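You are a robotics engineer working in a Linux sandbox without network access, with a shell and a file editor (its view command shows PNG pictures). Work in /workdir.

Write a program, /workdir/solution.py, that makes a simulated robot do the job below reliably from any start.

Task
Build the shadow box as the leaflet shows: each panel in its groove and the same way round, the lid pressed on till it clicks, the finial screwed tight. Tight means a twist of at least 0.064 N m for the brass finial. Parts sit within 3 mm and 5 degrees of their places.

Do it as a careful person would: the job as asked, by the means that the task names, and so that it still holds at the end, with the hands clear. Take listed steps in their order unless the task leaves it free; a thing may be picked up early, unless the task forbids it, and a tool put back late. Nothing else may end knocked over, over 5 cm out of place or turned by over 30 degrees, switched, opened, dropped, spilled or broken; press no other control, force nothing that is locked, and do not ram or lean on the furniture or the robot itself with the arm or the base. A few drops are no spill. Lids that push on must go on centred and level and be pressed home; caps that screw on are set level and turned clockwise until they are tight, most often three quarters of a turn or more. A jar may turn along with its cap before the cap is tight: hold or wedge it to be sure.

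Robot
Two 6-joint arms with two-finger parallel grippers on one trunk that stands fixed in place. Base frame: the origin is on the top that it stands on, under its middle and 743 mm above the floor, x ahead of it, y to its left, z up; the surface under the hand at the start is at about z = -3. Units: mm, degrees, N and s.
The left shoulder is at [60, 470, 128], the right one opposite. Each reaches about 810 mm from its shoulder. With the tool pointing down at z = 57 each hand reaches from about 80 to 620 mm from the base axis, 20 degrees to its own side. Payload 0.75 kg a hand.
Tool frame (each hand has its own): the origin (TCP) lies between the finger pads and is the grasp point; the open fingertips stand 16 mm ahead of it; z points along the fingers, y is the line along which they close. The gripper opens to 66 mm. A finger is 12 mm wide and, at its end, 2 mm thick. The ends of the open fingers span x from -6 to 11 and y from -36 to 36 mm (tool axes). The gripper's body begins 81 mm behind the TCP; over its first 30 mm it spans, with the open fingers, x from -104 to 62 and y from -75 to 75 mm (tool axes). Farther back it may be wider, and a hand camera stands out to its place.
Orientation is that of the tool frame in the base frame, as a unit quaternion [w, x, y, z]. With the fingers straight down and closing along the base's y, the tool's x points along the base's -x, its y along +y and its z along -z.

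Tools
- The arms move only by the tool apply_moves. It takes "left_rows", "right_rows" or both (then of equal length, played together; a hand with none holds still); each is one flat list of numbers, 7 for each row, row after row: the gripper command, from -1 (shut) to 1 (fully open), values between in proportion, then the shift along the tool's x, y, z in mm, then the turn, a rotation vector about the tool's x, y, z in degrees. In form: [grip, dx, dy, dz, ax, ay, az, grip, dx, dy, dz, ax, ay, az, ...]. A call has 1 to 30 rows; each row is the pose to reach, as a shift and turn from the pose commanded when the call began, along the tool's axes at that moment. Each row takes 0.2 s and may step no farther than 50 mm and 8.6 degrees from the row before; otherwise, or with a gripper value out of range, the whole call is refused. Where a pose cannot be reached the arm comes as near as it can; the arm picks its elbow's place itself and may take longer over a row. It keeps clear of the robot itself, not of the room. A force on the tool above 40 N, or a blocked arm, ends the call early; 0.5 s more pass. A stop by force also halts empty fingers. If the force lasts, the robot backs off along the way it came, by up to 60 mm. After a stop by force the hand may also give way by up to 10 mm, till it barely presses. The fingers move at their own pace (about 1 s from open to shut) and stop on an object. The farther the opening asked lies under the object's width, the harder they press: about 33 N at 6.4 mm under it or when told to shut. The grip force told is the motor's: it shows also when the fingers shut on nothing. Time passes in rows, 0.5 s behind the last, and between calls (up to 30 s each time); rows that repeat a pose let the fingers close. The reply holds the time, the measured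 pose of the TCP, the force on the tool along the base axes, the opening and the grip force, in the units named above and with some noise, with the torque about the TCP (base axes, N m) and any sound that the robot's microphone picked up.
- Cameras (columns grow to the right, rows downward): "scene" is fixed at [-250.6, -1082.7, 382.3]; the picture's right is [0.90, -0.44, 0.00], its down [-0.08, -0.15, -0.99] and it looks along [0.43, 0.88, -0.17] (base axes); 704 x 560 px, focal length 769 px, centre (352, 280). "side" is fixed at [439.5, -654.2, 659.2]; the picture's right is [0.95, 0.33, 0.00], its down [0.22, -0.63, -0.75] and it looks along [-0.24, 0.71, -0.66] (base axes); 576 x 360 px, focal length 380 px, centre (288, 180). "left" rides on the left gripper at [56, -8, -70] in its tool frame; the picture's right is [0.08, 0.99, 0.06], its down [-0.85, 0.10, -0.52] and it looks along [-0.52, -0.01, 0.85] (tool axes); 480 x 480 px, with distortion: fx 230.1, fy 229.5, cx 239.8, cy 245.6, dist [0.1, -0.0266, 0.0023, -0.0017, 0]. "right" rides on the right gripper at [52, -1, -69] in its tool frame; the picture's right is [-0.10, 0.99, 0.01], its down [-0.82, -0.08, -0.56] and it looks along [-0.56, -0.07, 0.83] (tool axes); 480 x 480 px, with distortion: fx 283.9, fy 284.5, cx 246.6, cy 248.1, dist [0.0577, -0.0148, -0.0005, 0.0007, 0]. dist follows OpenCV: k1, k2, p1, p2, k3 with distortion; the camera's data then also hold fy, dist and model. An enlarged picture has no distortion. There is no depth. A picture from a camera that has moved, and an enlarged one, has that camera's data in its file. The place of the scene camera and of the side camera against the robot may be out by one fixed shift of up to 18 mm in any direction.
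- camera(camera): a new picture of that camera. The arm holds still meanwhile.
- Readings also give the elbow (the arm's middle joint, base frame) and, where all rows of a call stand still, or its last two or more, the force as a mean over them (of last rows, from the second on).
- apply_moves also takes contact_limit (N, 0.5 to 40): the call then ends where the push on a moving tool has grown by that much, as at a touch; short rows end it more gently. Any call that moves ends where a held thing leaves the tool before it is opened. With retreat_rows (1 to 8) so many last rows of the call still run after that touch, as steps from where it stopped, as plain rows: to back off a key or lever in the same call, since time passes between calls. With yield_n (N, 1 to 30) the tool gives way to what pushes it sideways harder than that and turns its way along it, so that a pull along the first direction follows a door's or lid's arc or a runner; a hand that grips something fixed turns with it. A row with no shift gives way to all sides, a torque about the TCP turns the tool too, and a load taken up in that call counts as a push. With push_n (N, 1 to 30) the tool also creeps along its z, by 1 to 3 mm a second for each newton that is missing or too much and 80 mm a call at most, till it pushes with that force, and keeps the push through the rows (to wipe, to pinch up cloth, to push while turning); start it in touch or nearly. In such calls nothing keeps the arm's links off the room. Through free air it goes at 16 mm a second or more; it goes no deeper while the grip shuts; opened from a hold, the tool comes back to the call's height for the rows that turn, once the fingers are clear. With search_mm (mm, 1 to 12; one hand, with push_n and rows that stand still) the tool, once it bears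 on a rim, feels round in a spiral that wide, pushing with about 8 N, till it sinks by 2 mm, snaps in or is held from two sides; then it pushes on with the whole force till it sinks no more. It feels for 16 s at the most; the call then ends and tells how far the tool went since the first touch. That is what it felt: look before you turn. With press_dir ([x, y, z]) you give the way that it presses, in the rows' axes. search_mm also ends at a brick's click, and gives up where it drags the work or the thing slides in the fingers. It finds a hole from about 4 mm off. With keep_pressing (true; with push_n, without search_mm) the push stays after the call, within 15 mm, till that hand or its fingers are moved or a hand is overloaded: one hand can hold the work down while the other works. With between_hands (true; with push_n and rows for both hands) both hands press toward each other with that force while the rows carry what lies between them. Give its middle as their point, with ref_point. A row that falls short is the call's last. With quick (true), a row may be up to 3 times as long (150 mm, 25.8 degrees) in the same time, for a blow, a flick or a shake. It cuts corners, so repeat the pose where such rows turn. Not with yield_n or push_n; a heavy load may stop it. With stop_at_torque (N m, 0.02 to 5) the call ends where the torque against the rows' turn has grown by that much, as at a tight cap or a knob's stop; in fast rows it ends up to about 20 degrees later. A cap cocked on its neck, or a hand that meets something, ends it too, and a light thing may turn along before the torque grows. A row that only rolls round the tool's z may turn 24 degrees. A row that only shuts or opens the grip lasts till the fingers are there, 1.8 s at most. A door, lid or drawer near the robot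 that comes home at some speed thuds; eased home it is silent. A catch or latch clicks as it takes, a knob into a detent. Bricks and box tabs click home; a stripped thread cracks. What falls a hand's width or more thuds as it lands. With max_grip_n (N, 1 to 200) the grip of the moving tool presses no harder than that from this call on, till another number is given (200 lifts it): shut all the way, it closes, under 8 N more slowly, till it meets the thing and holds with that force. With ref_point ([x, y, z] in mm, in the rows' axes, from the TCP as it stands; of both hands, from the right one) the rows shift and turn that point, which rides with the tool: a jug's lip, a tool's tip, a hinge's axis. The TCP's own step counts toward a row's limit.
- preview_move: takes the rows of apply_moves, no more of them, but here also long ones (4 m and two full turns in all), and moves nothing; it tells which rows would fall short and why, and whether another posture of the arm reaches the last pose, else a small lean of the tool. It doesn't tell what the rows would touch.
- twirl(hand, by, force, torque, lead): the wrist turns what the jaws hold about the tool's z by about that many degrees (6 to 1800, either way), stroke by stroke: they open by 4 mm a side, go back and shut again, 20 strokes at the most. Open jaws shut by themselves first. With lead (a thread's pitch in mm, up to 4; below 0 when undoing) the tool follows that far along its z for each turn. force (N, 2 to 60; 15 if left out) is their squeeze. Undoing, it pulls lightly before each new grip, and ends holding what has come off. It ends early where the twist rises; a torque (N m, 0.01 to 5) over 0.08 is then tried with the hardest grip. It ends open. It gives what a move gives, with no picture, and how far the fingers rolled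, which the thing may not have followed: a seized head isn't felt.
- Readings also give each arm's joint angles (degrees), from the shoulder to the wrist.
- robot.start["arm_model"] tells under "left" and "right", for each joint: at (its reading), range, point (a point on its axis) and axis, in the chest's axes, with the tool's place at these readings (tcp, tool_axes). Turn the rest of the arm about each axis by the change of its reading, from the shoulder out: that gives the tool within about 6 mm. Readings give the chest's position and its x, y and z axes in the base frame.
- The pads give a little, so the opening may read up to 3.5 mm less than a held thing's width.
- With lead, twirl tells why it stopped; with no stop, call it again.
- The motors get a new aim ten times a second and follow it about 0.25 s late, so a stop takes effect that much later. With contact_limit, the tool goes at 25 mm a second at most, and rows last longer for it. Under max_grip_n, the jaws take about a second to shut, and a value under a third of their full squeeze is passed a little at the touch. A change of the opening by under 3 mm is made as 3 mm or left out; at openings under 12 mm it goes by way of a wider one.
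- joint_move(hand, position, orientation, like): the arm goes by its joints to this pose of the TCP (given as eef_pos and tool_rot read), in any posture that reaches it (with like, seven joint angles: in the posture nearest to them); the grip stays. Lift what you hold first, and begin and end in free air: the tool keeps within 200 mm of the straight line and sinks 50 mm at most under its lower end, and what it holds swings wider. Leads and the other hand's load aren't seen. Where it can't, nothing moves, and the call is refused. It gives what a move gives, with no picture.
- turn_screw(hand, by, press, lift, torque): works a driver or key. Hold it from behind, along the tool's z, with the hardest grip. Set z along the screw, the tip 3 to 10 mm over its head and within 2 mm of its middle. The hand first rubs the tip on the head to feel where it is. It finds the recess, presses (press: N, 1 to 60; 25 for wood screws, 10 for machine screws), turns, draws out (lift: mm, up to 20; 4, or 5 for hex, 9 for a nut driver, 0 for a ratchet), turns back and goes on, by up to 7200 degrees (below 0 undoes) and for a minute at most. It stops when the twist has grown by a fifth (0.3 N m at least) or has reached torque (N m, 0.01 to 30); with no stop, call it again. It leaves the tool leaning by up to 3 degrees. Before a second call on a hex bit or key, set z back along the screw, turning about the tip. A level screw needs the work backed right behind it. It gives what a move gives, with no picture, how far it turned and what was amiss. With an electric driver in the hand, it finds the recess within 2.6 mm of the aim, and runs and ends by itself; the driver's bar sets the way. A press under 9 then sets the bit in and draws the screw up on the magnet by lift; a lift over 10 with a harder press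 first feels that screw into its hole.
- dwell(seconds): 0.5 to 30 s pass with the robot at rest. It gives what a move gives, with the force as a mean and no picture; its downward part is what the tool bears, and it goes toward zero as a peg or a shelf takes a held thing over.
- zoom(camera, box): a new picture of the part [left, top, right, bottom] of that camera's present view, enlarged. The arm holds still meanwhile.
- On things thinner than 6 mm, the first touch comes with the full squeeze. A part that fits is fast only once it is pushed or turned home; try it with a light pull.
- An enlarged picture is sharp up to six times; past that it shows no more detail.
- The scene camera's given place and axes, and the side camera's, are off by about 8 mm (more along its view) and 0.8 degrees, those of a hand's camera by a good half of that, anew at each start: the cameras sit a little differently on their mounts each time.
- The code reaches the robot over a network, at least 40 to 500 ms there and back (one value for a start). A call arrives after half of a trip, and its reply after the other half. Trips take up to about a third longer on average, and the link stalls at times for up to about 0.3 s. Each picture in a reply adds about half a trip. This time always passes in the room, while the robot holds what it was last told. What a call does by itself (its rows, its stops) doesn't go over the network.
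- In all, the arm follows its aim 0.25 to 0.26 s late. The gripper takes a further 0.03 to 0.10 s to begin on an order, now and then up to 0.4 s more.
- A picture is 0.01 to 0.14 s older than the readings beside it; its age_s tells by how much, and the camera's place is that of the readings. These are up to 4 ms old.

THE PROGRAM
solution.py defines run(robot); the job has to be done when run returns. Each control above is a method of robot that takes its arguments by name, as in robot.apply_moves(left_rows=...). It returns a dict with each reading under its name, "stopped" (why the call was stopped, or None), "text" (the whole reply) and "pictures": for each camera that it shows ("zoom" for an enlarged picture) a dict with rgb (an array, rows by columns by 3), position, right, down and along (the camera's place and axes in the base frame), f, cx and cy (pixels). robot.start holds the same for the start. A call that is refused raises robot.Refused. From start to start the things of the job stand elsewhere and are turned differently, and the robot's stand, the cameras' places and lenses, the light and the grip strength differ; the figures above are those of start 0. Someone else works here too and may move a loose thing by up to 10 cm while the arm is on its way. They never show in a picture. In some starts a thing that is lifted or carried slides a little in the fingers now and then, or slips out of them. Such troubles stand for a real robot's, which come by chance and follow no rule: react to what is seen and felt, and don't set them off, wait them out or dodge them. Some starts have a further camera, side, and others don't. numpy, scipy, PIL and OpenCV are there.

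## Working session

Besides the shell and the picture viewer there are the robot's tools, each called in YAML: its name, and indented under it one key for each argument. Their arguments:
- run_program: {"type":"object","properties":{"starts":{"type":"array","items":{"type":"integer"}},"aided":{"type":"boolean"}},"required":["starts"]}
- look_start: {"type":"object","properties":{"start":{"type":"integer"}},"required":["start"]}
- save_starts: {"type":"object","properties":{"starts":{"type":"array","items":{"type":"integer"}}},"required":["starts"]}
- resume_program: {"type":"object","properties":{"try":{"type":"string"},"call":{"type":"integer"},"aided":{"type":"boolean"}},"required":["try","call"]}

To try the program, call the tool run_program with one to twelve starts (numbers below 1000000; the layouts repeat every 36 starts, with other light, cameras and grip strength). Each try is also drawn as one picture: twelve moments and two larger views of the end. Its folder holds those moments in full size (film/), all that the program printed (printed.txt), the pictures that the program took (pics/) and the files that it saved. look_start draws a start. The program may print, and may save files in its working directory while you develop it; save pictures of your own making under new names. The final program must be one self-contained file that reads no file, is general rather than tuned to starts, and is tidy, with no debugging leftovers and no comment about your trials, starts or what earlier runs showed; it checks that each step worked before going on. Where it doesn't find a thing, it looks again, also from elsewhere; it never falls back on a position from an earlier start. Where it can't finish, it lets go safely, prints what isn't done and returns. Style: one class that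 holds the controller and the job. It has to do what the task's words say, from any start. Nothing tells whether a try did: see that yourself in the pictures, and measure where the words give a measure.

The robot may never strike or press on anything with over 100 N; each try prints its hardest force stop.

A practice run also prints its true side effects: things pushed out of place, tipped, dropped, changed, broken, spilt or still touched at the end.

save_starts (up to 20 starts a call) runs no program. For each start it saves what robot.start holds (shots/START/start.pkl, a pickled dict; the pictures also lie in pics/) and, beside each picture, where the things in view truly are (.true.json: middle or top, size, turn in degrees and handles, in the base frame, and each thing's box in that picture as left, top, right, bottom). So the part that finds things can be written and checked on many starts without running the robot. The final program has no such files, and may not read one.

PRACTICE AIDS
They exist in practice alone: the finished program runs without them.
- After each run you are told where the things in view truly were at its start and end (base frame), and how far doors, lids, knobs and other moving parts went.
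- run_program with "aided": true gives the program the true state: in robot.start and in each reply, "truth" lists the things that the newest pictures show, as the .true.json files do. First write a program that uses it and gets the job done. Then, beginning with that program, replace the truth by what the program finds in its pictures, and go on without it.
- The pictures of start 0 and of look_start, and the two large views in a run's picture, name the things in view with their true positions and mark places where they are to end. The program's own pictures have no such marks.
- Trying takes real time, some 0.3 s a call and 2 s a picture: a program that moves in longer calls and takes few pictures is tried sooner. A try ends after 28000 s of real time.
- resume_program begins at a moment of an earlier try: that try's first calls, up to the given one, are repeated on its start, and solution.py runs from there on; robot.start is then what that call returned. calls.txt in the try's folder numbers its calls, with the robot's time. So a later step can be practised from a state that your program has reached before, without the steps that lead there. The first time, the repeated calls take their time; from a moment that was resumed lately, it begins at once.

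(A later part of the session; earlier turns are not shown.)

```bash
cd /workdir && ls && cat build.sh && wc -l src/*.py dev/*.py && cat src/a_geometry.py src/b_shapes.py
```

```text
build.sh
builds
dev
pics
runs
sheet.py
shots
solution.py
src
start0
v
#!/bin/bash
# build.sh [clean]: concatenates src into solution.py (with the dev tail unless clean); keeps a copy under the next run number
cd /workdir; mkdir -p builds; n=$(printf %03d $((10#$(ls runs | tail -1 | cut -c1-3)+1)))
cat src/[a-y]_*.py > builds/$n.py
if [ "$1" = clean ]; then cp builds/$n.py solution.py; else cat builds/$n.py dev/tail.py $1 > solution.py; fi
python -c "import ast;ast.parse(open('solution.py').read())" && echo built $n $(wc -l < builds/$n.py) lines
   153 src/a_geometry.py
   126 src/b_shapes.py
   159 src/c_vision.py
   303 src/d_estimate.py
   197 src/e_motion.py
   284 src/f_job.py
    43 dev/collect.py
    14 dev/ed.py
   138 dev/fit0.py
   143 dev/fit1.py
    42 dev/kcal.py
    92 dev/lib0.py
    30 dev/lib1.py
    35 dev/models.py
    56 dev/off.py
    28 dev/panels.py
    10 dev/plot.py
    28 dev/replay.py
    22 dev/t1.py
    18 dev/t2.py
    16 dev/t3.py
    61 dev/tail.py
    21 dev/truth.py
    24 dev/x.py
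  2043 total
"""Builds the shadow box: six panels into their grooves, the lid pressed on, the finial screwed tight.

Every part is a union of convex solids whose edges are fitted to the hand cameras' pictures. All
sightings go into one least-squares estimate, which also yields the errors of the joint readings and
of the camera mounts. One hand carries a part while the other hand's camera watches it.

Lengths are in mm and poses are 4 x 4 matrices. Angles are in degrees, except in twists
(a shift and a rotation vector in radians, six numbers).
"""
import itertools
from functools import lru_cache, partial
from types import SimpleNamespace as Record

import cv2
import numpy as np
from numpy.linalg import inv, norm
from scipy import ndimage
from scipy.linalg import block_diag
from scipy.optimize import linear_sum_assignment
from scipy.spatial import ConvexHull
from scipy.spatial.transform import Rotation

# ---------------------------------------------------------------------------------------- poses


def shift(x=0.0, y=0.0, z=0.0):
    offset = np.stack(np.broadcast_arrays(x, y, z), -1)
    pose = np.tile(np.eye(4), offset.shape[:-1] + (1, 1))
    pose[..., :3, 3] = offset
    return pose


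def turn(i, j, degrees):
    pose = shift(np.zeros(np.shape(degrees)))
    pose[..., i, i] = pose[..., j, j] = np.cos(np.radians(degrees))
    pose[..., j, i] = np.sin(np.radians(degrees))
    pose[..., i, j] = -pose[..., j, i]
    return pose


rx, ry, rz = partial(turn, 1, 2), partial(turn, 2, 0), partial(turn, 0, 1)
DOWN = ry(180)
UP = np.array([0, 0, 1.0])


def apply(pose, points):
    """Points taken through a pose, or through each of a stack of poses."""
    offset = pose[:3, 3] if pose.ndim == 2 else pose[..., None, :3, 3]
    return np.asarray(points, float) @ np.swapaxes(pose[..., :3, :3], -1, -2) + offset


def twist(goal, pose):
    """The shift and the turn about its own origin that take pose to goal."""
    return np.r_[goal[:3, 3] - pose[:3, 3], Rotation.from_matrix(goal[:3, :3] @ pose[:3, :3].T).as_rotvec()]


def nudge(pose, step):
    moved = shift(*(pose[:3, 3] + step[:3]))
    moved[:3, :3] = cv2.Rodrigues(np.asarray(step[3:], float))[0] @ pose[:3, :3]
    return moved


def swing(axes, pivots, point):
    """Twists at a point (columns) for one radian about each of some axes."""
    return np.hstack([np.cross(axes, point - pivots), axes]).T


def unit(vectors):
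    return vectors / norm(vectors, axis=-1, keepdims=True)


def angle(a, b):
    return np.degrees(np.arccos(np.clip((unit(a) * unit(b)).sum(-1), -1, 1)))


def heading(pose):
    return np.degrees(np.arctan2(pose[..., 1, 0], pose[..., 0, 0]))


def lean(pose):
    return angle(pose[..., :3, 2], UP)


def grid(*values):
    return [a.ravel() for a in np.meshgrid(*values, indexing='ij')]


# ---------------------------------------------------------------------------------------- the arms

SIDES = {'left': 1, 'right': -1}
UPPER_ARM, FOREARM, HAND = np.hypot(300, 60), 300.0, 199.7
BEND = np.degrees(np.arctan2(60, 300))
JOINT_LOW = np.array([-150, -45, 28, -110, 12, -168])
JOINT_HIGH = np.array([150, 63, 168, 110, 119, 168])
RAISED = np.array([0, -3, 68, 0, 108, 0])
SAG = np.array([0, -0.19, -0.16, -0.7, -0.45, 0])  # degrees of command per N m of weight
FRICTION = np.array([0.22, 0.45, 0.3, 0.08, 0.03, 0.25])  # degrees by which a joint trails its command


def links(shoulder, q):
    """Frames of the waist, upper arm, forearm, forearm roll, wrist and tool for joint angles q."""
    q = np.moveaxis(q, -1, 0)
    waist = shift(*shoulder) @ rz(q[0])
    upper = waist @ ry(q[1])
    fore = upper @ shift(60, 0, 300) @ ry(q[2])
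    roll = fore @ shift(z=FOREARM) @ rz(q[3])
    wrist = roll @ ry(q[4])
    return np.array([waist, upper, fore, roll, wrist, wrist @ shift(z=HAND) @ rz(q[5])])


def joint_axes(frames):
    return frames[range(6), :3, [2, 1, 1, 2, 1, 2]], frames[:, :3, 3]


def solve_joints(shoulder, tool):
    """Joint angles for a tool pose, elbow up. Beyond reach the elbow comes out straight."""
    wrist = tool[..., :3, 3] - HAND * tool[..., :3, 2] - shoulder
    span = norm(wrist, axis=-1)
    waist = np.degrees(np.arctan2(wrist[..., 1], wrist[..., 0]))
    slope, at_shoulder, at_wrist = np.degrees(np.arccos(np.clip([
        wrist[..., 2] / span,
        (span ** 2 + UPPER_ARM ** 2 - FOREARM ** 2) / (2 * span * UPPER_ARM),
        (span ** 2 + FOREARM ** 2 - UPPER_ARM ** 2) / (2 * span * FOREARM)], -1, 1)))
    rest = ry(-slope - at_wrist) @ rz(-waist) @ tool
    return np.stack([waist, slope - at_shoulder - BEND, at_shoulder + at_wrist + BEND, *np.degrees([
        np.arctan2(rest[..., 1, 2], rest[..., 0, 2]), np.arccos(np.clip(rest[..., 2, 2], -1, 1)),
        np.arctan2(rest[..., 2, 1], -rest[..., 2, 0])])], -1)


def within_limits(q):
    return ((q > JOINT_LOW) & (q < JOINT_HIGH)).all(-1)


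def weight_torques(frames):
    axes, pivots = joint_axes(frames)
    torques = np.zeros(6)
    for link, kg, middle in (1, 0.8, (30, 0, 150)), (2, 0.75, (0, 0, 150)), (5, 0.9, (-8, 0, -110)):
        torques[:link + 1] -= 9.8e-3 * kg * swing(axes, pivots, apply(frames[link], middle))[2, :link + 1]
    return torques


def arm_balls(frames, opening):
    """Balls (middles, radii) that cover an arm; the last ones are those of the hand."""
    hand = [(0, 0, -150, 38), (0, 0, -100, 35), (48, 0, -88, 30), (-78, 0, -110, 36), (-40, 0, -130, 35)]
    for side in 1, -1:
        hand += [(0, 50 * side, -100, 30)]
        hand += [(x, side * (opening / 2 + y), z, r) for x, y, z, r in
                 ((2, 2, 11, 5), (2, 5, 0, 8), (0, 11, -20, 14), (0, 18, -50, 24))]
    groups = ((1, [(0, 0, 220, 32), (0, 0, 295, 30)]), (2, [(0, 0, z, 38) for z in range(0, 301, 60)]), (5, hand))
    return (np.concatenate([apply(frames[link], np.array(balls)[:, :3]) for link, balls in groups], -2),
            np.array([ball[3] for _, balls in groups for ball in balls]))


# ---------------------------------------------------------------------------------------- shapes

# Colours against the table's: warmth, its fall with lightness, magenta, their spread; lightness, its spread.
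PAINTS = np.array([
    [0.13, 0.0, 0.0, 0.09, 0.2, 0.3],
    [0.41, 0.25, -0.045, 0.15, 0.0, 1.5],
    [0.66, 0.2, 0.0, 0.18, 0.0, 1.5],
    [0.9, 0.0, 0.42, 0.3, 0.0, 9.0],
    [1.12, 0.0, -0.27, 0.32, 0.0, 9.0],
    [0.1, 0.0, 0.0, 0.3, -1.3, 0.45],
    [-0.48, 0.0, 0.08, 0.25, -0.9, 0.7],
    [0.15, 0.3, -0.02, 0.14, 0.0, 0.7],
    [0.05, 0.0, -0.3, 0.2, -0.8, 0.7],
    [0.55, 0.3, 0.0, 0.2, -0.9, 0.45],
    [0.0, 0.0, -0.02, 0.15, 0.1, 0.45],
    [0.5, 0.0, -0.1, 0.4, 0.0, 0.6]])
PAPER, WOOD, OAK, RED, BRASS, BLACK, NAVY, WHITE, GREEN, BROWN, FROST, YELLOW = range(len(PAINTS))

# Nominal sizes; the kit's common scale is measured.
CASE_TOP, CASE_FLOOR, CASE_INNER, CASE_OUTER, CASE_DEPTH = 112.2, 10.7, 70.75, 77.8, 35.5
GROOVES = 27.5 - 11 * np.arange(6)
PANEL_HALF, PANEL_HEIGHT, PANEL_TOP_IN_SLOT = 70.0, 100.0, 104.0
SLOT_ROWS = ((-25, 25, 75), (-75, -25, 25), (5, 45, 85), (-85, -45, -5))
LID_SKIRT, GABLE_TOP, STUD_TOP = 7.0, 45.0, 51.6
FINIAL_RADIUS, FINIAL_FOOT = 10.0, 8.0


def box(xs, ys, zs):
    return np.array(list(itertools.product(xs, ys, zs)), float)


def prism(outline, axis, ends):
    return np.vstack([np.insert(np.array(outline, float), axis, end, 1) for end in ends])


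def ring(radius, sides=20):
    return radius * rz(np.arange(sides) * 360 / sides)[:, :2, 0]


def both(half):
    return -half, half


def solid(corners, paint=BLACK):
    planes = ConvexHull(corners).equations
    planes = planes[np.unique(np.round(planes, 3) + 0.0, axis=0, return_index=True)[1]]
    on = (np.abs(corners @ planes[:, :3].T + planes[:, 3]) < 1e-3).astype(int)
    return Record(corners=corners, planes=planes, paint=paint, edges=corners[np.argwhere(np.tril(on @ on.T > 1, -1))])


def case_shape():
    """Origin under its middle, the back wall at +y. The ribs come last."""
    walls = (CASE_FLOOR, CASE_TOP)
    parts = [box(both(88), both(45.9), (0, CASE_FLOOR)), box(both(CASE_INNER), (31.5, CASE_DEPTH), walls)]
    parts += [box((side * CASE_INNER, side * CASE_OUTER), both(CASE_DEPTH), walls) for side in (1, -1)]
    for side, middle in itertools.product((1, -1), range(-33, 34, 11)):
        outline = [(np.clip(middle + y, -CASE_DEPTH, 32), z)
                   for half, z in ((3.63, CASE_FLOOR), (3.63, CASE_TOP - 6.4), (1.63, CASE_TOP)) for y in both(half)]
        parts.append(prism(outline + [(-CASE_DEPTH, CASE_TOP)] * (middle == -33), 0, (side * 65.7, side * CASE_INNER)))
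    return [solid(part, WOOD) for part in parts]


def panel_shape(paint, sill, *figures):
    """Origin in the middle of its top edge, the front at -y. Figures stand on the frame's sill."""
    parts = [box(both(70), both(1.5), (89, 100)), box(both(70), both(1.5), (0, sill))]
    parts += [box((side * 61, side * 70), both(1.5), (sill, 89)) for side in (1, -1)]
    parts += [prism(np.reshape(figure, (-1, 2)), 1, both(1.5)) for figure in figures]
    return [solid(part - [0, 0, PANEL_HEIGHT], paint) for part in parts]


def lid_shape():
    """Origin in the middle of the skirt's lower rim."""
    plate, skirt = (LID_SKIRT, 12), (0, LID_SKIRT)
    parts = [box(both(62), both(9), plate)]
    for side in 1, -1:
        parts += [box(both(82.6), (side * 30, side * 40.1), plate), box((side * 62, side * 82.6), both(30), plate),
                  box(both(82.6), (side * 36.1, side * 40.1), skirt), box((side * 78.6, side * 82.6), both(36.1), skirt)]
    gable = prism([(x, z) for half, z in ((76, 12), (76, 16), (11, GABLE_TOP)) for x in both(half)], 1, both(6))
    stud = prism(ring(2.45, 10), 2, (GABLE_TOP, STUD_TOP))
    return [solid(gable, RED), solid(stud, BRASS)] + [solid(part, WOOD) for part in parts]


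def finial_shape():
    """Origin in the middle of its barrel, the point at +z."""
    rings = [prism(ring(r), 2, [z]) for r, z in ((FINIAL_RADIUS, -FINIAL_FOOT), (FINIAL_RADIUS, 8), (4.85, 13), (1, 22))]
    return [solid(np.vstack(pair), BRASS) for pair in zip(rings, rings[1:])]


def leaflet_shape():
    """Origin under the middle of its front edge; it leans toward +y. The plan view is printed low on the right."""
    plan = prism([(z * 135 / 265 - y, z) for z in (10, 75) for y in (0, 0.2)], 0, (60, 190))
    return [solid(prism([(0, 0), (135, 265), (193, 0)], 0, both(210)), PAPER), solid(plan, OAK)]


@lru_cache(None)
def finger_shape(opening):
    sections = (((-0.5, 9.3), (-0.8, 1), 15), ((-12.8, 16.4), (2.5, 16.3), -20), ((-24, 22.5), (5, 30), -50))
    return [solid(np.vstack([box(xs, side * np.add(ys, opening / 2), [z]) for xs, ys, z in pair]))
            for pair in zip(sections, sections[1:]) for side in (1, -1)]


# From the back groove to the front one, each as the leaflet shows it from the front.
PANELS = {
    'sky panel': [solid(box(both(70), both(1.5), (-100, 0)), NAVY),
                  solid(prism(ring(7.3, 12) + (33, -25), 1, (-1.6, 0)), YELLOW)],
    'hills panel': panel_shape(WHITE, 48, (-61, 48, -61, 61, -38, 69, -20, 65, 8, 48),
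                               (8, 48, 28, 57, 48, 60, 61, 58, 61, 48)),
    'village panel': panel_shape(RED, 27, (-41, 27, -41, 44, -30, 51, -19, 44, -19, 27),
                                 (-14, 27, -14, 48, -4, 57, 6, 48, 6, 27), (14, 27, 14, 59, 19, 80, 25, 59, 25, 27),
                                 (25, 27, 25, 45, 35, 53, 48, 44, 48, 27)),
    'forest panel': panel_shape(GREEN, 18, (-61, 18, -61, 35, -48, 79, -32, 18), (-38, 18, -31, 48, -24, 18),
                                (40, 18, 51, 61, 61, 18)),
    'stag panel': panel_shape(BROWN, 14, (-10, 25, -10, 33, 16, 33, 16, 25), (10, 33, 12, 42, 21, 38, 16, 33)),
    'clear pane': [solid(box(both(70), both(1.5), (-11, 0)), FROST)],
}
HAND_BODY = [solid(box(both(22), both(72), (-112, -83))), solid(box((-104, 62), both(24), (-135, -83))),
             solid(box(both(28), both(32), (-230, -110)))]
# The robot's own mast and arm bases, and the nearest that a wall behind the left base can be.
FIXTURES = [solid(prism(ring(55, 8), 2, (-20, 110))),
            solid(np.vstack([box(both(25), both(25), [100]), box((-350, -150), both(25), [600])]))]
FIXTURES += [solid(part * [1, side, 1]) for side in (1, -1) for part in (
    box((-155, 166), (362, 578), (-20, 8)), box((-130, 0), (412, 528), (0, 75)),
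    prism(ring(66, 12) + (60, 470), 2, (0, 150)))]
FIXTURES += [solid(apply(shift(166, 595) @ rz(yaw), box(both(900), (0, 400), both(900)))) for yaw in (0, -14)]
```

```bash
cd /workdir && cat src/c_vision.py src/d_estimate.py
```

```text
# ---------------------------------------------------------------------------------------- pictures


def colour_features(rgb):
    """Lightness, warmth and magenta, all logarithmic."""
    red, green, blue = cv2.split(np.log(cv2.GaussianBlur(rgb.astype(np.float32), (0, 0), 0.8) + 12))
    return cv2.merge([(red + green + blue) / 3, red - blue, (red + blue) / 2 - green])


def commonest_colour(features):
    colour = np.median(features, 0)
    for radius in 0.2, 0.1, 0.05:
        distance = norm((features - colour) * [0.2, 1, 1], axis=1)
        colour = np.median(features[distance <= max(radius, distance.min())], 0)
    return colour


def likeness(features, paint):
    warmth, fall, magenta, spread, lightness, latitude = np.moveaxis(PAINTS[paint], -1, 0)
    light, warm, pink = np.moveaxis(features, -1, 0)
    hue = ((warm + fall * light - warmth) ** 2 + 2 * (pink - magenta) ** 2) / spread ** 2
    return np.exp(-0.5 * (hue + ((light - lightness) / latitude) ** 2))


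def shrink(view, factor):
    features = cv2.resize(view.features, None, fx=1 / factor, fy=1 / factor, interpolation=cv2.INTER_AREA)
    return Record(features=features, pose=view.pose, f=view.f / factor, centre=(view.centre + 0.5) / factor - 0.5)


def project(view, points):
    """Pixels and depths of points."""
    local = (points - view.pose[:3, 3]) @ view.pose[:3, :3]
    return local[..., :2] / np.maximum(local[..., 2:], 1) * view.f + view.centre, local[..., 2]


def sight_lines(view, pixels):
    return np.c_[(pixels - view.centre) / view.f, np.ones(len(pixels))] @ view.pose[:3, :3].T


def cast(view, pixels, bodies):
    """Depth, paint and upward slope of the first face of bodies (solids, placing) at each pixel."""
    depth, paint, upward = np.full(len(pixels), 1e4), np.full(len(pixels), -1), np.zeros(len(pixels))
    columns, rows = pixels.T.copy()
    for solids, placing in bodies:
        back = inv(placing)
        eye, lines = apply(back, view.pose[:3, 3]), sight_lines(view, pixels) @ back[:3, :3].T
        for part in solids:
            corners = project(view, apply(placing, part.corners))[0]
            (left, top), (right, bottom) = corners.min(0), corners.max(0)
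            near = np.flatnonzero((columns > left) & (columns < right) & (rows > top) & (rows < bottom))
            if len(near):
                rate = part.planes[:, :3] @ lines[near].T + 1e-12
                reach = -(part.planes[:, :3] @ eye + part.planes[:, 3])[:, None] / rate
                entries = np.where(rate < 0, reach, 0)
                entry = entries.max(0)
                hit = (entry < np.where(rate > 0, reach, 1e4).min(0)) & (entry < depth[near])
                depth[near[hit]], paint[near[hit]] = entry[hit], part.paint
                upward[near[hit]] = (part.planes[:, :3] @ placing[2, :3])[entries[:, hit].argmax(0)]
    return depth, paint, upward


def lay_out(view, placing, points, tangents):
    """Pixels, picture normals and depths of edge points."""
    pixels, depth = project(view, apply(placing, points))
    along = project(view, apply(placing, points + 0.1 * tangents))[0] - pixels + 1e-12
    return pixels, unit(along[:, ::-1] * [-1, 1]), depth


def visible_edges(view, solids, placing, others=(), spacing=4):
    """Points on a body's edges that should show: borders of a paint, and creases lit from above."""
    edges = np.vstack([part.edges for part in solids])
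    ends, depth = project(view, apply(placing, edges))
    counts = np.minimum(norm(ends[:, 0] - ends[:, 1], axis=1) / spacing + 0.7, 300).astype(int) * (depth.min(1) > 15)
    edge = np.repeat(np.arange(len(edges)), counts)
    share = (np.arange(len(edge)) - (np.cumsum(counts) - counts)[edge] + 0.5) / counts[edge]
    run = edges[edge, 1] - edges[edge, 0]
    points, tangents = edges[edge, 0] + share[:, None] * run, unit(run)
    pixels, normals, depth = lay_out(view, placing, points, tangents)
    keep = np.flatnonzero(((pixels > 3) & (pixels < len(view.features) - 4)).all(1))

    def beside(bodies, *offsets):
        found = cast(view, np.vstack([pixels[keep] + offset * normals[keep] for offset in offsets]), bodies)
        return [values.reshape(len(offsets), -1) for values in found]

    if others:
        keep = keep[beside(others, -3, 0, 3)[0].min(0) > depth[keep] - 4]
    first, paint, upward = beside([(solids, placing)], -1.5, 1.5, -0.05, 0.05)
    border = (paint[0] != paint[1]) & (paint[2] != paint[3])
    crease = (paint[0] == paint[1]) & (paint[0] != BRASS) & ((upward[1] - upward[0]) * (upward[3] - upward[2]) > 0.2)
    inward = np.sign(np.where(border, paint[1] - paint[0], upward[1] - upward[0]))
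    shows = (border | crease) & (first[2:].min(0) > depth[keep] - 1)
    return Record(points=points[keep[shows]], tangents=tangents[keep[shows]] * inward[shows, None],
                  border=border[shows], paint=paint[:2].max(0)[shows])


def match_edges(view, edges, pixels, normals, spread):
    """For each edge point, the offset to the likeliest edge in the picture and that edge's merit."""
    reach = int(2.5 * spread) + 2
    across = pixels[:, None] + np.arange(-reach - 2, reach + 3)[:, None] * normals[:, None]
    along = (normals[:, ::-1] * [1, -1])[:, None]
    profile = sum(cv2.remap(view.features, (across + step * along).astype(np.float32), None, cv2.INTER_LINEAR,
                            borderMode=cv2.BORDER_REPLICATE) for step in (-2, 0, 2)) / 3
    slope, alike = (profile[:, 3:-1] - profile[:, 1:-3]) / 2, likeness(profile, edges.paint[:, None])
    border, inside, outside = edges.border[:, None], alike[:, 4:], alike[:, :-4]
    contrast = np.where(border, np.sqrt(slope ** 2 @ [1, 2.25, 2.25]), np.maximum(slope[..., 0], 0))
    merit = contrast / (contrast + 0.03) * (contrast > 0.01)
    merit *= np.where(border, (0.15 + 0.85 * inside) * (1 - 0.75 * outside), 0.1 + 0.5 * inside)
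    contrast *= np.exp(profile[:, 2:-2, 0])
    before, here, after = contrast[:, :-2], contrast[:, 1:-1], contrast[:, 2:]
    offset = np.arange(1 - reach, reach) + np.clip(
        0.5 * (before - after) / np.minimum(before - 2 * here + after, -1e-9), -0.5, 0.5)
    merit = np.where((here >= before) & (here > after), merit[:, 1:-1], 0)
    best = np.arange(len(merit)), (merit ** 2 * np.exp(-0.5 * (offset / spread) ** 2)).argmax(1)
    return offset[best], merit[best]


def fit_edges(view, solids, size, pose, expected, covariance, others, spreads):
    """Moves a body's pose till its edges lie on those in the picture, narrowing the search by spreads (px)."""
    prior = inv(covariance)
    for count, spread in enumerate(spreads):
        placing = pose * [size, size, size, 1]
        if count % 4 == 0:
            edges = visible_edges(view, solids, placing, others)
        if len(edges.points) < 12:
            return Record(pose=pose, share=0.0, support=0.0, count=0)
        pixels, normals, depth = lay_out(view, placing, edges.points, edges.tangents)
        offset, merit = match_edges(view, edges, pixels, normals, spread)
        merit = merit * (edges.border | (spread < 4.5))
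        gain = np.c_[normals * view.f, (normals * (view.centre - pixels)).sum(1)] / depth[:, None] @ view.pose[:3, :3].T
        jacobian = np.c_[gain, np.cross(edges.points @ placing[:3, :3].T, gain)]
        pull, step = prior @ twist(expected, pose), np.zeros(6)
        for _ in range(4):
            weight = merit / (spread * (1 + ((offset - jacobian @ step) / (0.8 * spread)) ** 2)) ** 2
            information = jacobian.T @ (jacobian * weight[:, None])
            step = np.linalg.solve(information + prior, jacobian.T @ (weight * offset) + pull)
        pose, offset = nudge(pose, step), offset - jacobian @ step
    scatter = inv(information + np.diag([1e-4] * 3 + [1e-1] * 3))
    hits = np.minimum(merit / 0.25, 1) * (np.abs(offset) < 1.2)
    return Record(pose=pose, scatter=scatter, rest=scatter @ jacobian.T @ (weight * offset),
                  share=hits.mean(), support=(hits - 0.3).sum(), count=len(hits))


def paint_maps(view, solids):
    return {paint: cv2.GaussianBlur(likeness(view.features, paint), (0, 0), 2) for paint in {s.paint for s in solids}}


def best_shift(view, maps, solids, placing, reach, others=()):
    """The vote for, and the size of, the picture shift that best puts a body's borders on those of its paints."""
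    edges = visible_edges(view, solids, placing, others, spacing=8)
    pixels, normals, _ = lay_out(view, placing, edges.points, edges.tangents)
    steps = np.arange(-reach, reach + 1, 2 + reach // 30)
    votes = np.zeros((len(steps), len(steps)))
    for paint, side in itertools.product(maps, (1, -1)):
        probes = (pixels + 4 * side * normals + 0.5)[edges.border & (edges.paint == paint)].astype(int)
        columns, rows = np.clip(probes.T[..., None] + steps, 0, len(view.features) - 1)
        votes += side * maps[paint][rows[:, None], columns[..., None]].sum(0)
    return votes.max(), steps[list(np.unravel_index(votes.argmax(), votes.shape))]


# ---------------------------------------------------------------------------------------- the job


class ShadowBoxBuilder:
    """The controller and the job. A step that fails raises RuntimeError and is tried again."""

    # Unknown in each arm: six joint offsets, the give of two wrist joints, the twist of the camera's mount.
    ARM_SPREAD = np.r_[[2.0] * 6, 0.5, 0.5, [3.0] * 3, [0.008] * 3]
    ARM_USUAL = np.r_[[0.0] * 6, 0.7, 0.7, [0.0] * 6]
    # The kit's scale and the table's height come first.
    SPREAD = np.r_[0.05, 6.0, ARM_SPREAD, ARM_SPREAD]
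    USUAL = np.r_[1.0, -3.0, ARM_USUAL, ARM_USUAL]

    def __init__(self, robot):
        self.robot, self.readings = robot, robot.start
        self.random = np.random.default_rng(0)
        self.unknowns = self.USUAL.copy()
        self.covariance = np.diag(self.SPREAD ** 2)
        self.spots, self.sightings, self.survey, self.fitted = [], [], [], []
        self.unexplored = [solid(box((-100, 700), both(450), (0, 115))), solid(box((410, 700), both(450), (0, 270)))]
        self.at_rest = False
        self.arms = []
        for index, (name, side) in enumerate(SIDES.items()):
            arm = Record(name=name, side=side, shoulder=np.array([60.3, 470 * side, 128.1]), opening=66.0, tone=None,
                         errors=slice(2 + 14 * index, 16 + 14 * index), way=np.zeros(6), trim=np.zeros(6))
            picture = robot.start['pictures'][name]
            camera = shift(*picture['position'])
            camera[:3, :3] = Rotation.from_matrix(np.c_[picture['right'], picture['down'], picture['along']]).as_matrix()
            arm.command = self.read_tool(arm)
            arm.mount = inv(arm.command) @ camera
            self.arms.append(arm)
        self.case = self.new_thing('case', case_shape(), rough=4, flat=True, mistakable=(0, 180))
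        self.leaflet = self.new_thing('leaflet', leaflet_shape(), flat=True, scaled=False)
        self.boards = [self.new_thing(name + ' board', [solid(box(both(95), both(105), (0, 16)), OAK)], flat=True,
                                      mistakable=(0, 90), least=0.55)
                       for name in SIDES]
        self.panels = [self.new_thing(name, shape, bounds=PANELS['sky panel'][0].corners)
                       for name, shape in PANELS.items()]
        self.lid = self.new_thing('lid', lid_shape())
        self.finial = self.new_thing('finial', finial_shape(), least=0.6)
        self.things = [self.case, self.leaflet, *self.boards, *self.panels, self.lid, self.finial]

    @staticmethod
    def new_thing(name, solids, rough=None, bounds=None, flat=False, scaled=True, mistakable=(0,), least=0.68):
        """Its first few solids (rough) make its outline. A flat thing stands level on the table.

        It can be mistaken for itself at some turns, and counts as seen when a least share of its edges shows.
        """
        corners = np.vstack([part.corners for part in solids]) if bounds is None else bounds
        low, high = corners.min(0), corners.max(0)
        hull = solid(corners[ConvexHull(corners).vertices])
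        skin = np.vstack([np.linspace(a, b, int(norm(b - a) / 25) + 2) for a, b in hull.edges])
        return Record(name=name, solids=solids, rough=solids[:rough], hull=hull, middle=(low + high) / 2,
                      skin=skin[np.unique(skin // 8, axis=0, return_index=True)[1]], radius=norm(high - low) / 2,
                      flat=flat, scaled=scaled, mistakable=mistakable, least=least, spot=None)

    # ------------------------------------------------------------------------------------ estimates

    @property
    def scale(self):
        return self.unknowns[0]

    @property
    def table(self):
        return self.unknowns[1]

    def other(self, arm):
        return self.arms[arm is self.arms[0]]

    def read_tool(self, arm):
        pose = shift(*self.readings[arm.name + '_eef_pos'])
        pose[:3, :3] = Rotation.from_quat(np.roll(self.readings[arm.name + '_tool_rot'], -1)).as_matrix()
        return pose

    def read_joints(self):
        return {arm.name: solve_joints(arm.shoulder, self.read_tool(arm)) for arm in self.arms}

    def joint_errors(self, arm, torques):
        errors = self.unknowns[arm.errors]
        return errors[:6] + np.r_[0, 0, 0, errors[6:8], 0] * torques

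    def posture(self, arm, read=None):
        """Where an arm truly is at some joint readings, by default the present ones."""
        q = (read or self.read_joints())[arm.name]
        torques = weight_torques(links(arm.shoulder, q))
        q = q + self.joint_errors(arm, torques)
        frames = links(arm.shoulder, q)
        return Record(q=q, frames=frames, torques=torques, tool=frames[5],
                      camera=frames[5] @ nudge(arm.mount, self.unknowns[arm.errors][8:]))

    def size(self, thing):
        return self.scale if thing.scaled else 1.0

    def where(self, thing):
        spot = thing.spot
        return self.posture(spot.holder).tool @ spot.pose if spot.holder else spot.pose

    def placing(self, thing, pose=None):
        """Takes a thing's nominal coordinates to the base frame."""
        return (self.where(thing) if pose is None else pose) * np.r_[[self.size(thing)] * 3, 1]

    def middle(self, thing):
        return apply(self.placing(thing), thing.middle)

    def suppose(self, thing, pose, mm, degrees, holder=None):
        """Begins a new estimate of a thing's pose. In a hand, its spreads lie along the tool's axes."""
        spread = np.r_[np.ones(3) * mm, np.radians(np.ones(3) * degrees)]
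        level = thing.flat and not holder
        if level:
            pose = shift(*pose[:2, 3], self.table) @ rz(heading(pose))
            spread[2:5] = 0.1, 0.001, 0.001
        if holder:
            pose = inv(self.posture(holder).tool) @ pose
        thing.spot = Record(pose=pose, supposed=pose, spread=spread, holder=holder, level=level,
                            scaled=thing.scaled, index=None)

    def expectation(self, arm, read, spot):
        """A spot's pose, the camera's pose, and how the one moves against the other with the unknowns."""
        watching = self.posture(arm, read)
        postures, parent = [(arm, watching, -1)], np.eye(4)
        if spot.holder:
            postures.append((spot.holder, self.posture(spot.holder, read), 1))
            parent = postures[1][1].tool
        pose, eye, tool_axes = parent @ spot.pose, watching.camera[:3, 3], watching.tool[:3, :3]
        jacobian = np.zeros((6, len(self.unknowns) + 6))
        for limb, posture, sign in postures:
            turns = sign * np.radians(swing(*joint_axes(posture.frames), pose[:3, 3]))
            jacobian[:, limb.errors][:, :8] += np.c_[turns, (turns * posture.torques)[:, 3:5]]
        jacobian[:3, arm.errors][:, 8:11] = -tool_axes
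        jacobian[:, arm.errors][:, 11:] = -swing(tool_axes.T, eye, pose[:3, 3])
        jacobian[:3, 0] = spot.scaled * (eye - pose[:3, 3]) / self.scale
        jacobian[:3, -6:-3] = jacobian[3:, -3:] = parent[:3, :3]
        return pose, watching.camera, jacobian

    def uncertainty(self, spot):
        """The covariance of the unknowns and of one spot."""
        count = len(self.unknowns)
        if spot.index is None:
            return block_diag(self.covariance[:count, :count], np.diag(spot.spread ** 2))
        index = np.r_[:count, spot.index]
        return self.covariance[np.ix_(index, index)]

    def adjust(self, rounds=2):
        """Least squares over all sightings, for the unknowns and the poses of all spots."""
        count = len(self.unknowns)
        for _ in range(rounds):
            weights = np.concatenate([self.SPREAD] + [spot.spread for spot in self.spots]) ** -2.0
            normal = np.diag(weights)
            pull = weights * np.concatenate([self.USUAL - self.unknowns] + [twist(s.supposed, s.pose) for s in self.spots])
            for spot in self.spots:
                if spot.level:
                    z = spot.index.start + 2
                    pull[z] = weights[z] * (self.table - spot.pose[2, 3])
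                    pull[1] -= pull[z]
                    normal[1, 1] += weights[z]
                    normal[1, z] = normal[z, 1] = -weights[z]
            for sighting in self.sightings:
                pose, camera, jacobian = self.expectation(sighting.arm, sighting.read, sighting.spot)
                index, seen = np.r_[:count, sighting.spot.index], sighting.seen.copy()
                seen[:3, 3] *= self.scale if sighting.spot.scaled else 1
                miss = twist(camera @ seen, pose) + sighting.rest
                sighting.misfit = miss @ sighting.weight @ miss
                weight = sighting.weight / (1 + sighting.settled * sighting.misfit / 30)
                sighting.settled = True
                normal[np.ix_(index, index)] += jacobian.T @ weight @ jacobian
                pull[index] += jacobian.T @ weight @ miss
            self.covariance = inv(normal)
            step = self.covariance @ pull
            self.unknowns += step[:count]
            for spot in self.spots:
                spot.pose = nudge(spot.pose, step[spot.index])

    # ------------------------------------------------------------------------------------ seeing

    def make_view(self, arm, picture):
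        return Record(arm=arm, read=self.read_joints(), pose=self.posture(arm).camera, f=picture['f'],
                      centre=np.array([picture['cx'], picture['cy']]) - 0.5, features=colour_features(picture['rgb']),
                      openings={name: round(self.readings[name + '_opening']) for name in SIDES})

    @staticmethod
    def balance(view):
        """Takes the table's colour out of a view, at the view's own exposure."""
        view.features -= view.arm.tone
        sample = view.features[::6, ::6].reshape(-1, 3)
        grey = sample[(norm(sample[:, 1:], axis=1) < 0.06) & (sample[:, 0] > -0.7), 0]
        view.features[..., 0] -= np.median(np.r_[grey, np.zeros(100)])
        return view

    def screens(self, view, thing):
        """All that might hide a thing in a view."""
        hands = [(finger_shape(view.openings[arm.name]) + HAND_BODY * (arm is not view.arm),
                  self.posture(arm, view.read).tool) for arm in self.arms]
        return hands + [(t.rough, self.placing(t)) for t in self.things if t.spot and t is not thing]

    def fit(self, view, thing, turned=np.eye(4), tries=8):
        """The best fit of a thing in a view, within what is known of its pose."""
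        expected, view.pose, jacobian = self.expectation(view.arm, view.read, thing.spot)
        covariance = jacobian @ self.uncertainty(thing.spot) @ jacobian.T + np.diag([0.3] * 3 + [2e-5] * 3)
        expected, others, size = expected @ turned, self.screens(view, thing), self.size(thing)
        distance = norm(apply(expected, thing.middle) - view.pose[:3, 3])
        doubt = np.sqrt(np.linalg.eigvalsh(view.pose[:3, :2].T @ covariance[:3, :3] @ view.pose[:3, :2])[-1]) / distance
        coarse = shrink(view, int(np.clip(view.f * min(doubt / 3, thing.radius / distance / 50), 1, 4)))
        maps, best = paint_maps(coarse, thing.rough), None
        for attempt in range(tries):
            pose = nudge(expected, (attempt > 1) * self.random.multivariate_normal(np.zeros(6), covariance))
            if attempt:
                pixel = project(coarse, apply(pose, thing.middle))[0]
                step = best_shift(coarse, maps, thing.rough, self.placing(thing, pose),
                                  int(np.clip(3 * doubt * coarse.f, 2, 100)), others)[1]
                axis = np.cross(*unit(sight_lines(coarse, np.array([pixel, pixel + step]))))
                pose = nudge(view.pose, np.r_[0, 0, 0, axis]) @ inv(view.pose) @ pose
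            if doubt * view.f > 6:
                pose = fit_edges(coarse, thing.rough, size, pose, expected, covariance, others, (9, 7, 6, 5, 4, 3, 2)).pose
            fit = fit_edges(view, thing.solids, size, pose, expected, covariance, others, (4, 3, 2, 1.5, 1, 1))
            if best is None or fit.support > best.support:
                best = fit
            if best.share > 0.8 or not best.count:
                break
        return best

    def see(self, view, thing):
        """Fits a thing in a view and, if enough of its edges are there, takes that into the estimate."""
        fit = self.fit(view, thing)
        if fit.share < thing.least:
            return False
        if thing.spot.index is None:
            thing.spot.index = slice(len(self.covariance), len(self.covariance) + 6)
            self.spots.append(thing.spot)
        seen = inv(view.pose) @ fit.pose
        seen[:3, 3] /= self.size(thing)
        line = fit.pose[:3, 3] - view.pose[:3, 3]
        slack = np.c_[np.diag([0.15] * 3 + [0.15 / thing.radius] * 3), np.r_[line * 0.15 / thing.radius, 0, 0, 0],
                      0.0008 * swing(np.eye(3), 0, line)]
        self.sightings.append(Record(arm=view.arm, read=view.read, spot=thing.spot, seen=seen, rest=fit.rest,
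                                     weight=inv(2 * fit.scatter + slack @ slack.T), settled=False))
        self.adjust()
        return True

    def locate(self, thing, views, attitudes, allowed):
        """Seeks a thing in some views, wherever allowed(x, y) holds. Tells whether it was found."""
        thing.spot, voted = None, []
        for view in views:
            view.pose = self.posture(view.arm, view.read).camera
            coarse = shrink(view, max(1, round(view.f * thing.radius / view.pose[2, 3] / 70)))
            maps = paint_maps(coarse, thing.rough)
            pixels = np.c_[tuple(grid(*[np.arange(16, len(coarse.features), 32)] * 2))]
            pixels = pixels[ndimage.maximum_filter(maps[thing.rough[0].paint], 32)[tuple(pixels.T[::-1])] > 0.5]
            for attitude, pixel in itertools.product(shift(z=self.table) @ attitudes, pixels):
                pose = self.drop_onto(coarse, pixel, thing, attitude)
                if allowed(*pose[:2, 3]):
                    vote, step = best_shift(coarse, maps, thing.rough, self.placing(thing, pose), 20)
                    voted.append((vote, self.drop_onto(coarse, pixel + step, thing, attitude), view))
        tried, scored, lever = [], [], np.repeat([1, thing.radius], 3)
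        for _, pose, view in sorted(voted, key=lambda entry: -entry[0]):
            if len(tried) < 8 and all(norm(twist(pose, old) * lever) > 0.4 * thing.radius for old in tried):
                tried.append(pose)
                self.suppose(thing, pose, 0.1 * thing.radius, 6 + 150 / thing.radius)
                fit = self.fit(view, thing, tries=3)
                self.suppose(thing, fit.pose, 0.03 * thing.radius, 2)
                if fit.share > 0.5:
                    scored += [(sum(self.fit(v, thing, rz(yaw), 3).support for v in views), fit.pose @ rz(yaw))
                               for yaw in thing.mistakable]
        if scored:
            self.suppose(thing, max(scored, key=lambda entry: entry[0])[1], 0.1 * thing.radius, 5)
            if sum(self.see(view, thing) for view in sorted(views, key=lambda v: -self.fit(v, thing, tries=2).support)):
                return True
        thing.spot = None
        return False

    def drop_onto(self, view, pixel, thing, attitude):
        """A pose, slid level till the thing's middle shows at a pixel."""
        middle, eye = apply(self.placing(thing, attitude), thing.middle), view.pose[:3, 3]
        line = sight_lines(view, pixel[None])[0]
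        return shift(*(eye + line * (middle[2] - eye[2]) / min(line[2], -1e-3) - middle)[:2]) @ attitude

    def sort_panels(self, views, panels):
        """Tells which slot each of some panels stands in. views has some for each board."""
        for panel in panels:
            panel.spot = None
        scores = {}
        for number, (board, seen_in) in enumerate(zip(self.boards, views)):
            for y, panel, yaw in itertools.product(set(np.ravel(SLOT_ROWS)), panels, (0, 180)):
                self.suppose_in_slot(panel, (board, y, yaw), 0.3, 0.2)
                scores[number, y, panel.name, yaw] = sum(self.fit(view, panel, tries=1).support for view in seen_in)
                panel.spot = None
        choices = []
        for rows in itertools.product(SLOT_ROWS, repeat=2):
            slots = [(number, y) for number, row in enumerate(rows) for y in row]
            table = np.array([[[scores[(*slot, p.name, yaw)] for yaw in (0, 180)] for slot in slots] for p in panels])
            pairs = list(zip(*linear_sum_assignment(-table.max(2))))
            choices.append((sum(table[pair].max() for pair in pairs),
                            [(self.boards[slots[j][0]], slots[j][1], 180 * table[i, j].argmax()) for i, j in pairs]))
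        for panel, slot in zip(panels, max(choices, key=lambda choice: choice[0])[1]):
            self.suppose_in_slot(panel, slot)

    def suppose_in_slot(self, panel, slot, mm=1.5, degrees=1.0):
        board, y, yaw = panel.slot = slot
        self.suppose(panel, self.on(board, 0, y, PANEL_TOP_IN_SLOT) @ rz(yaw), mm, degrees)

    def on(self, thing, x=0.0, y=0.0, z=0.0):
        """A thing's frame, shifted by nominal lengths."""
        return self.where(thing) @ shift(x * self.scale, y * self.scale, z * self.scale)
```

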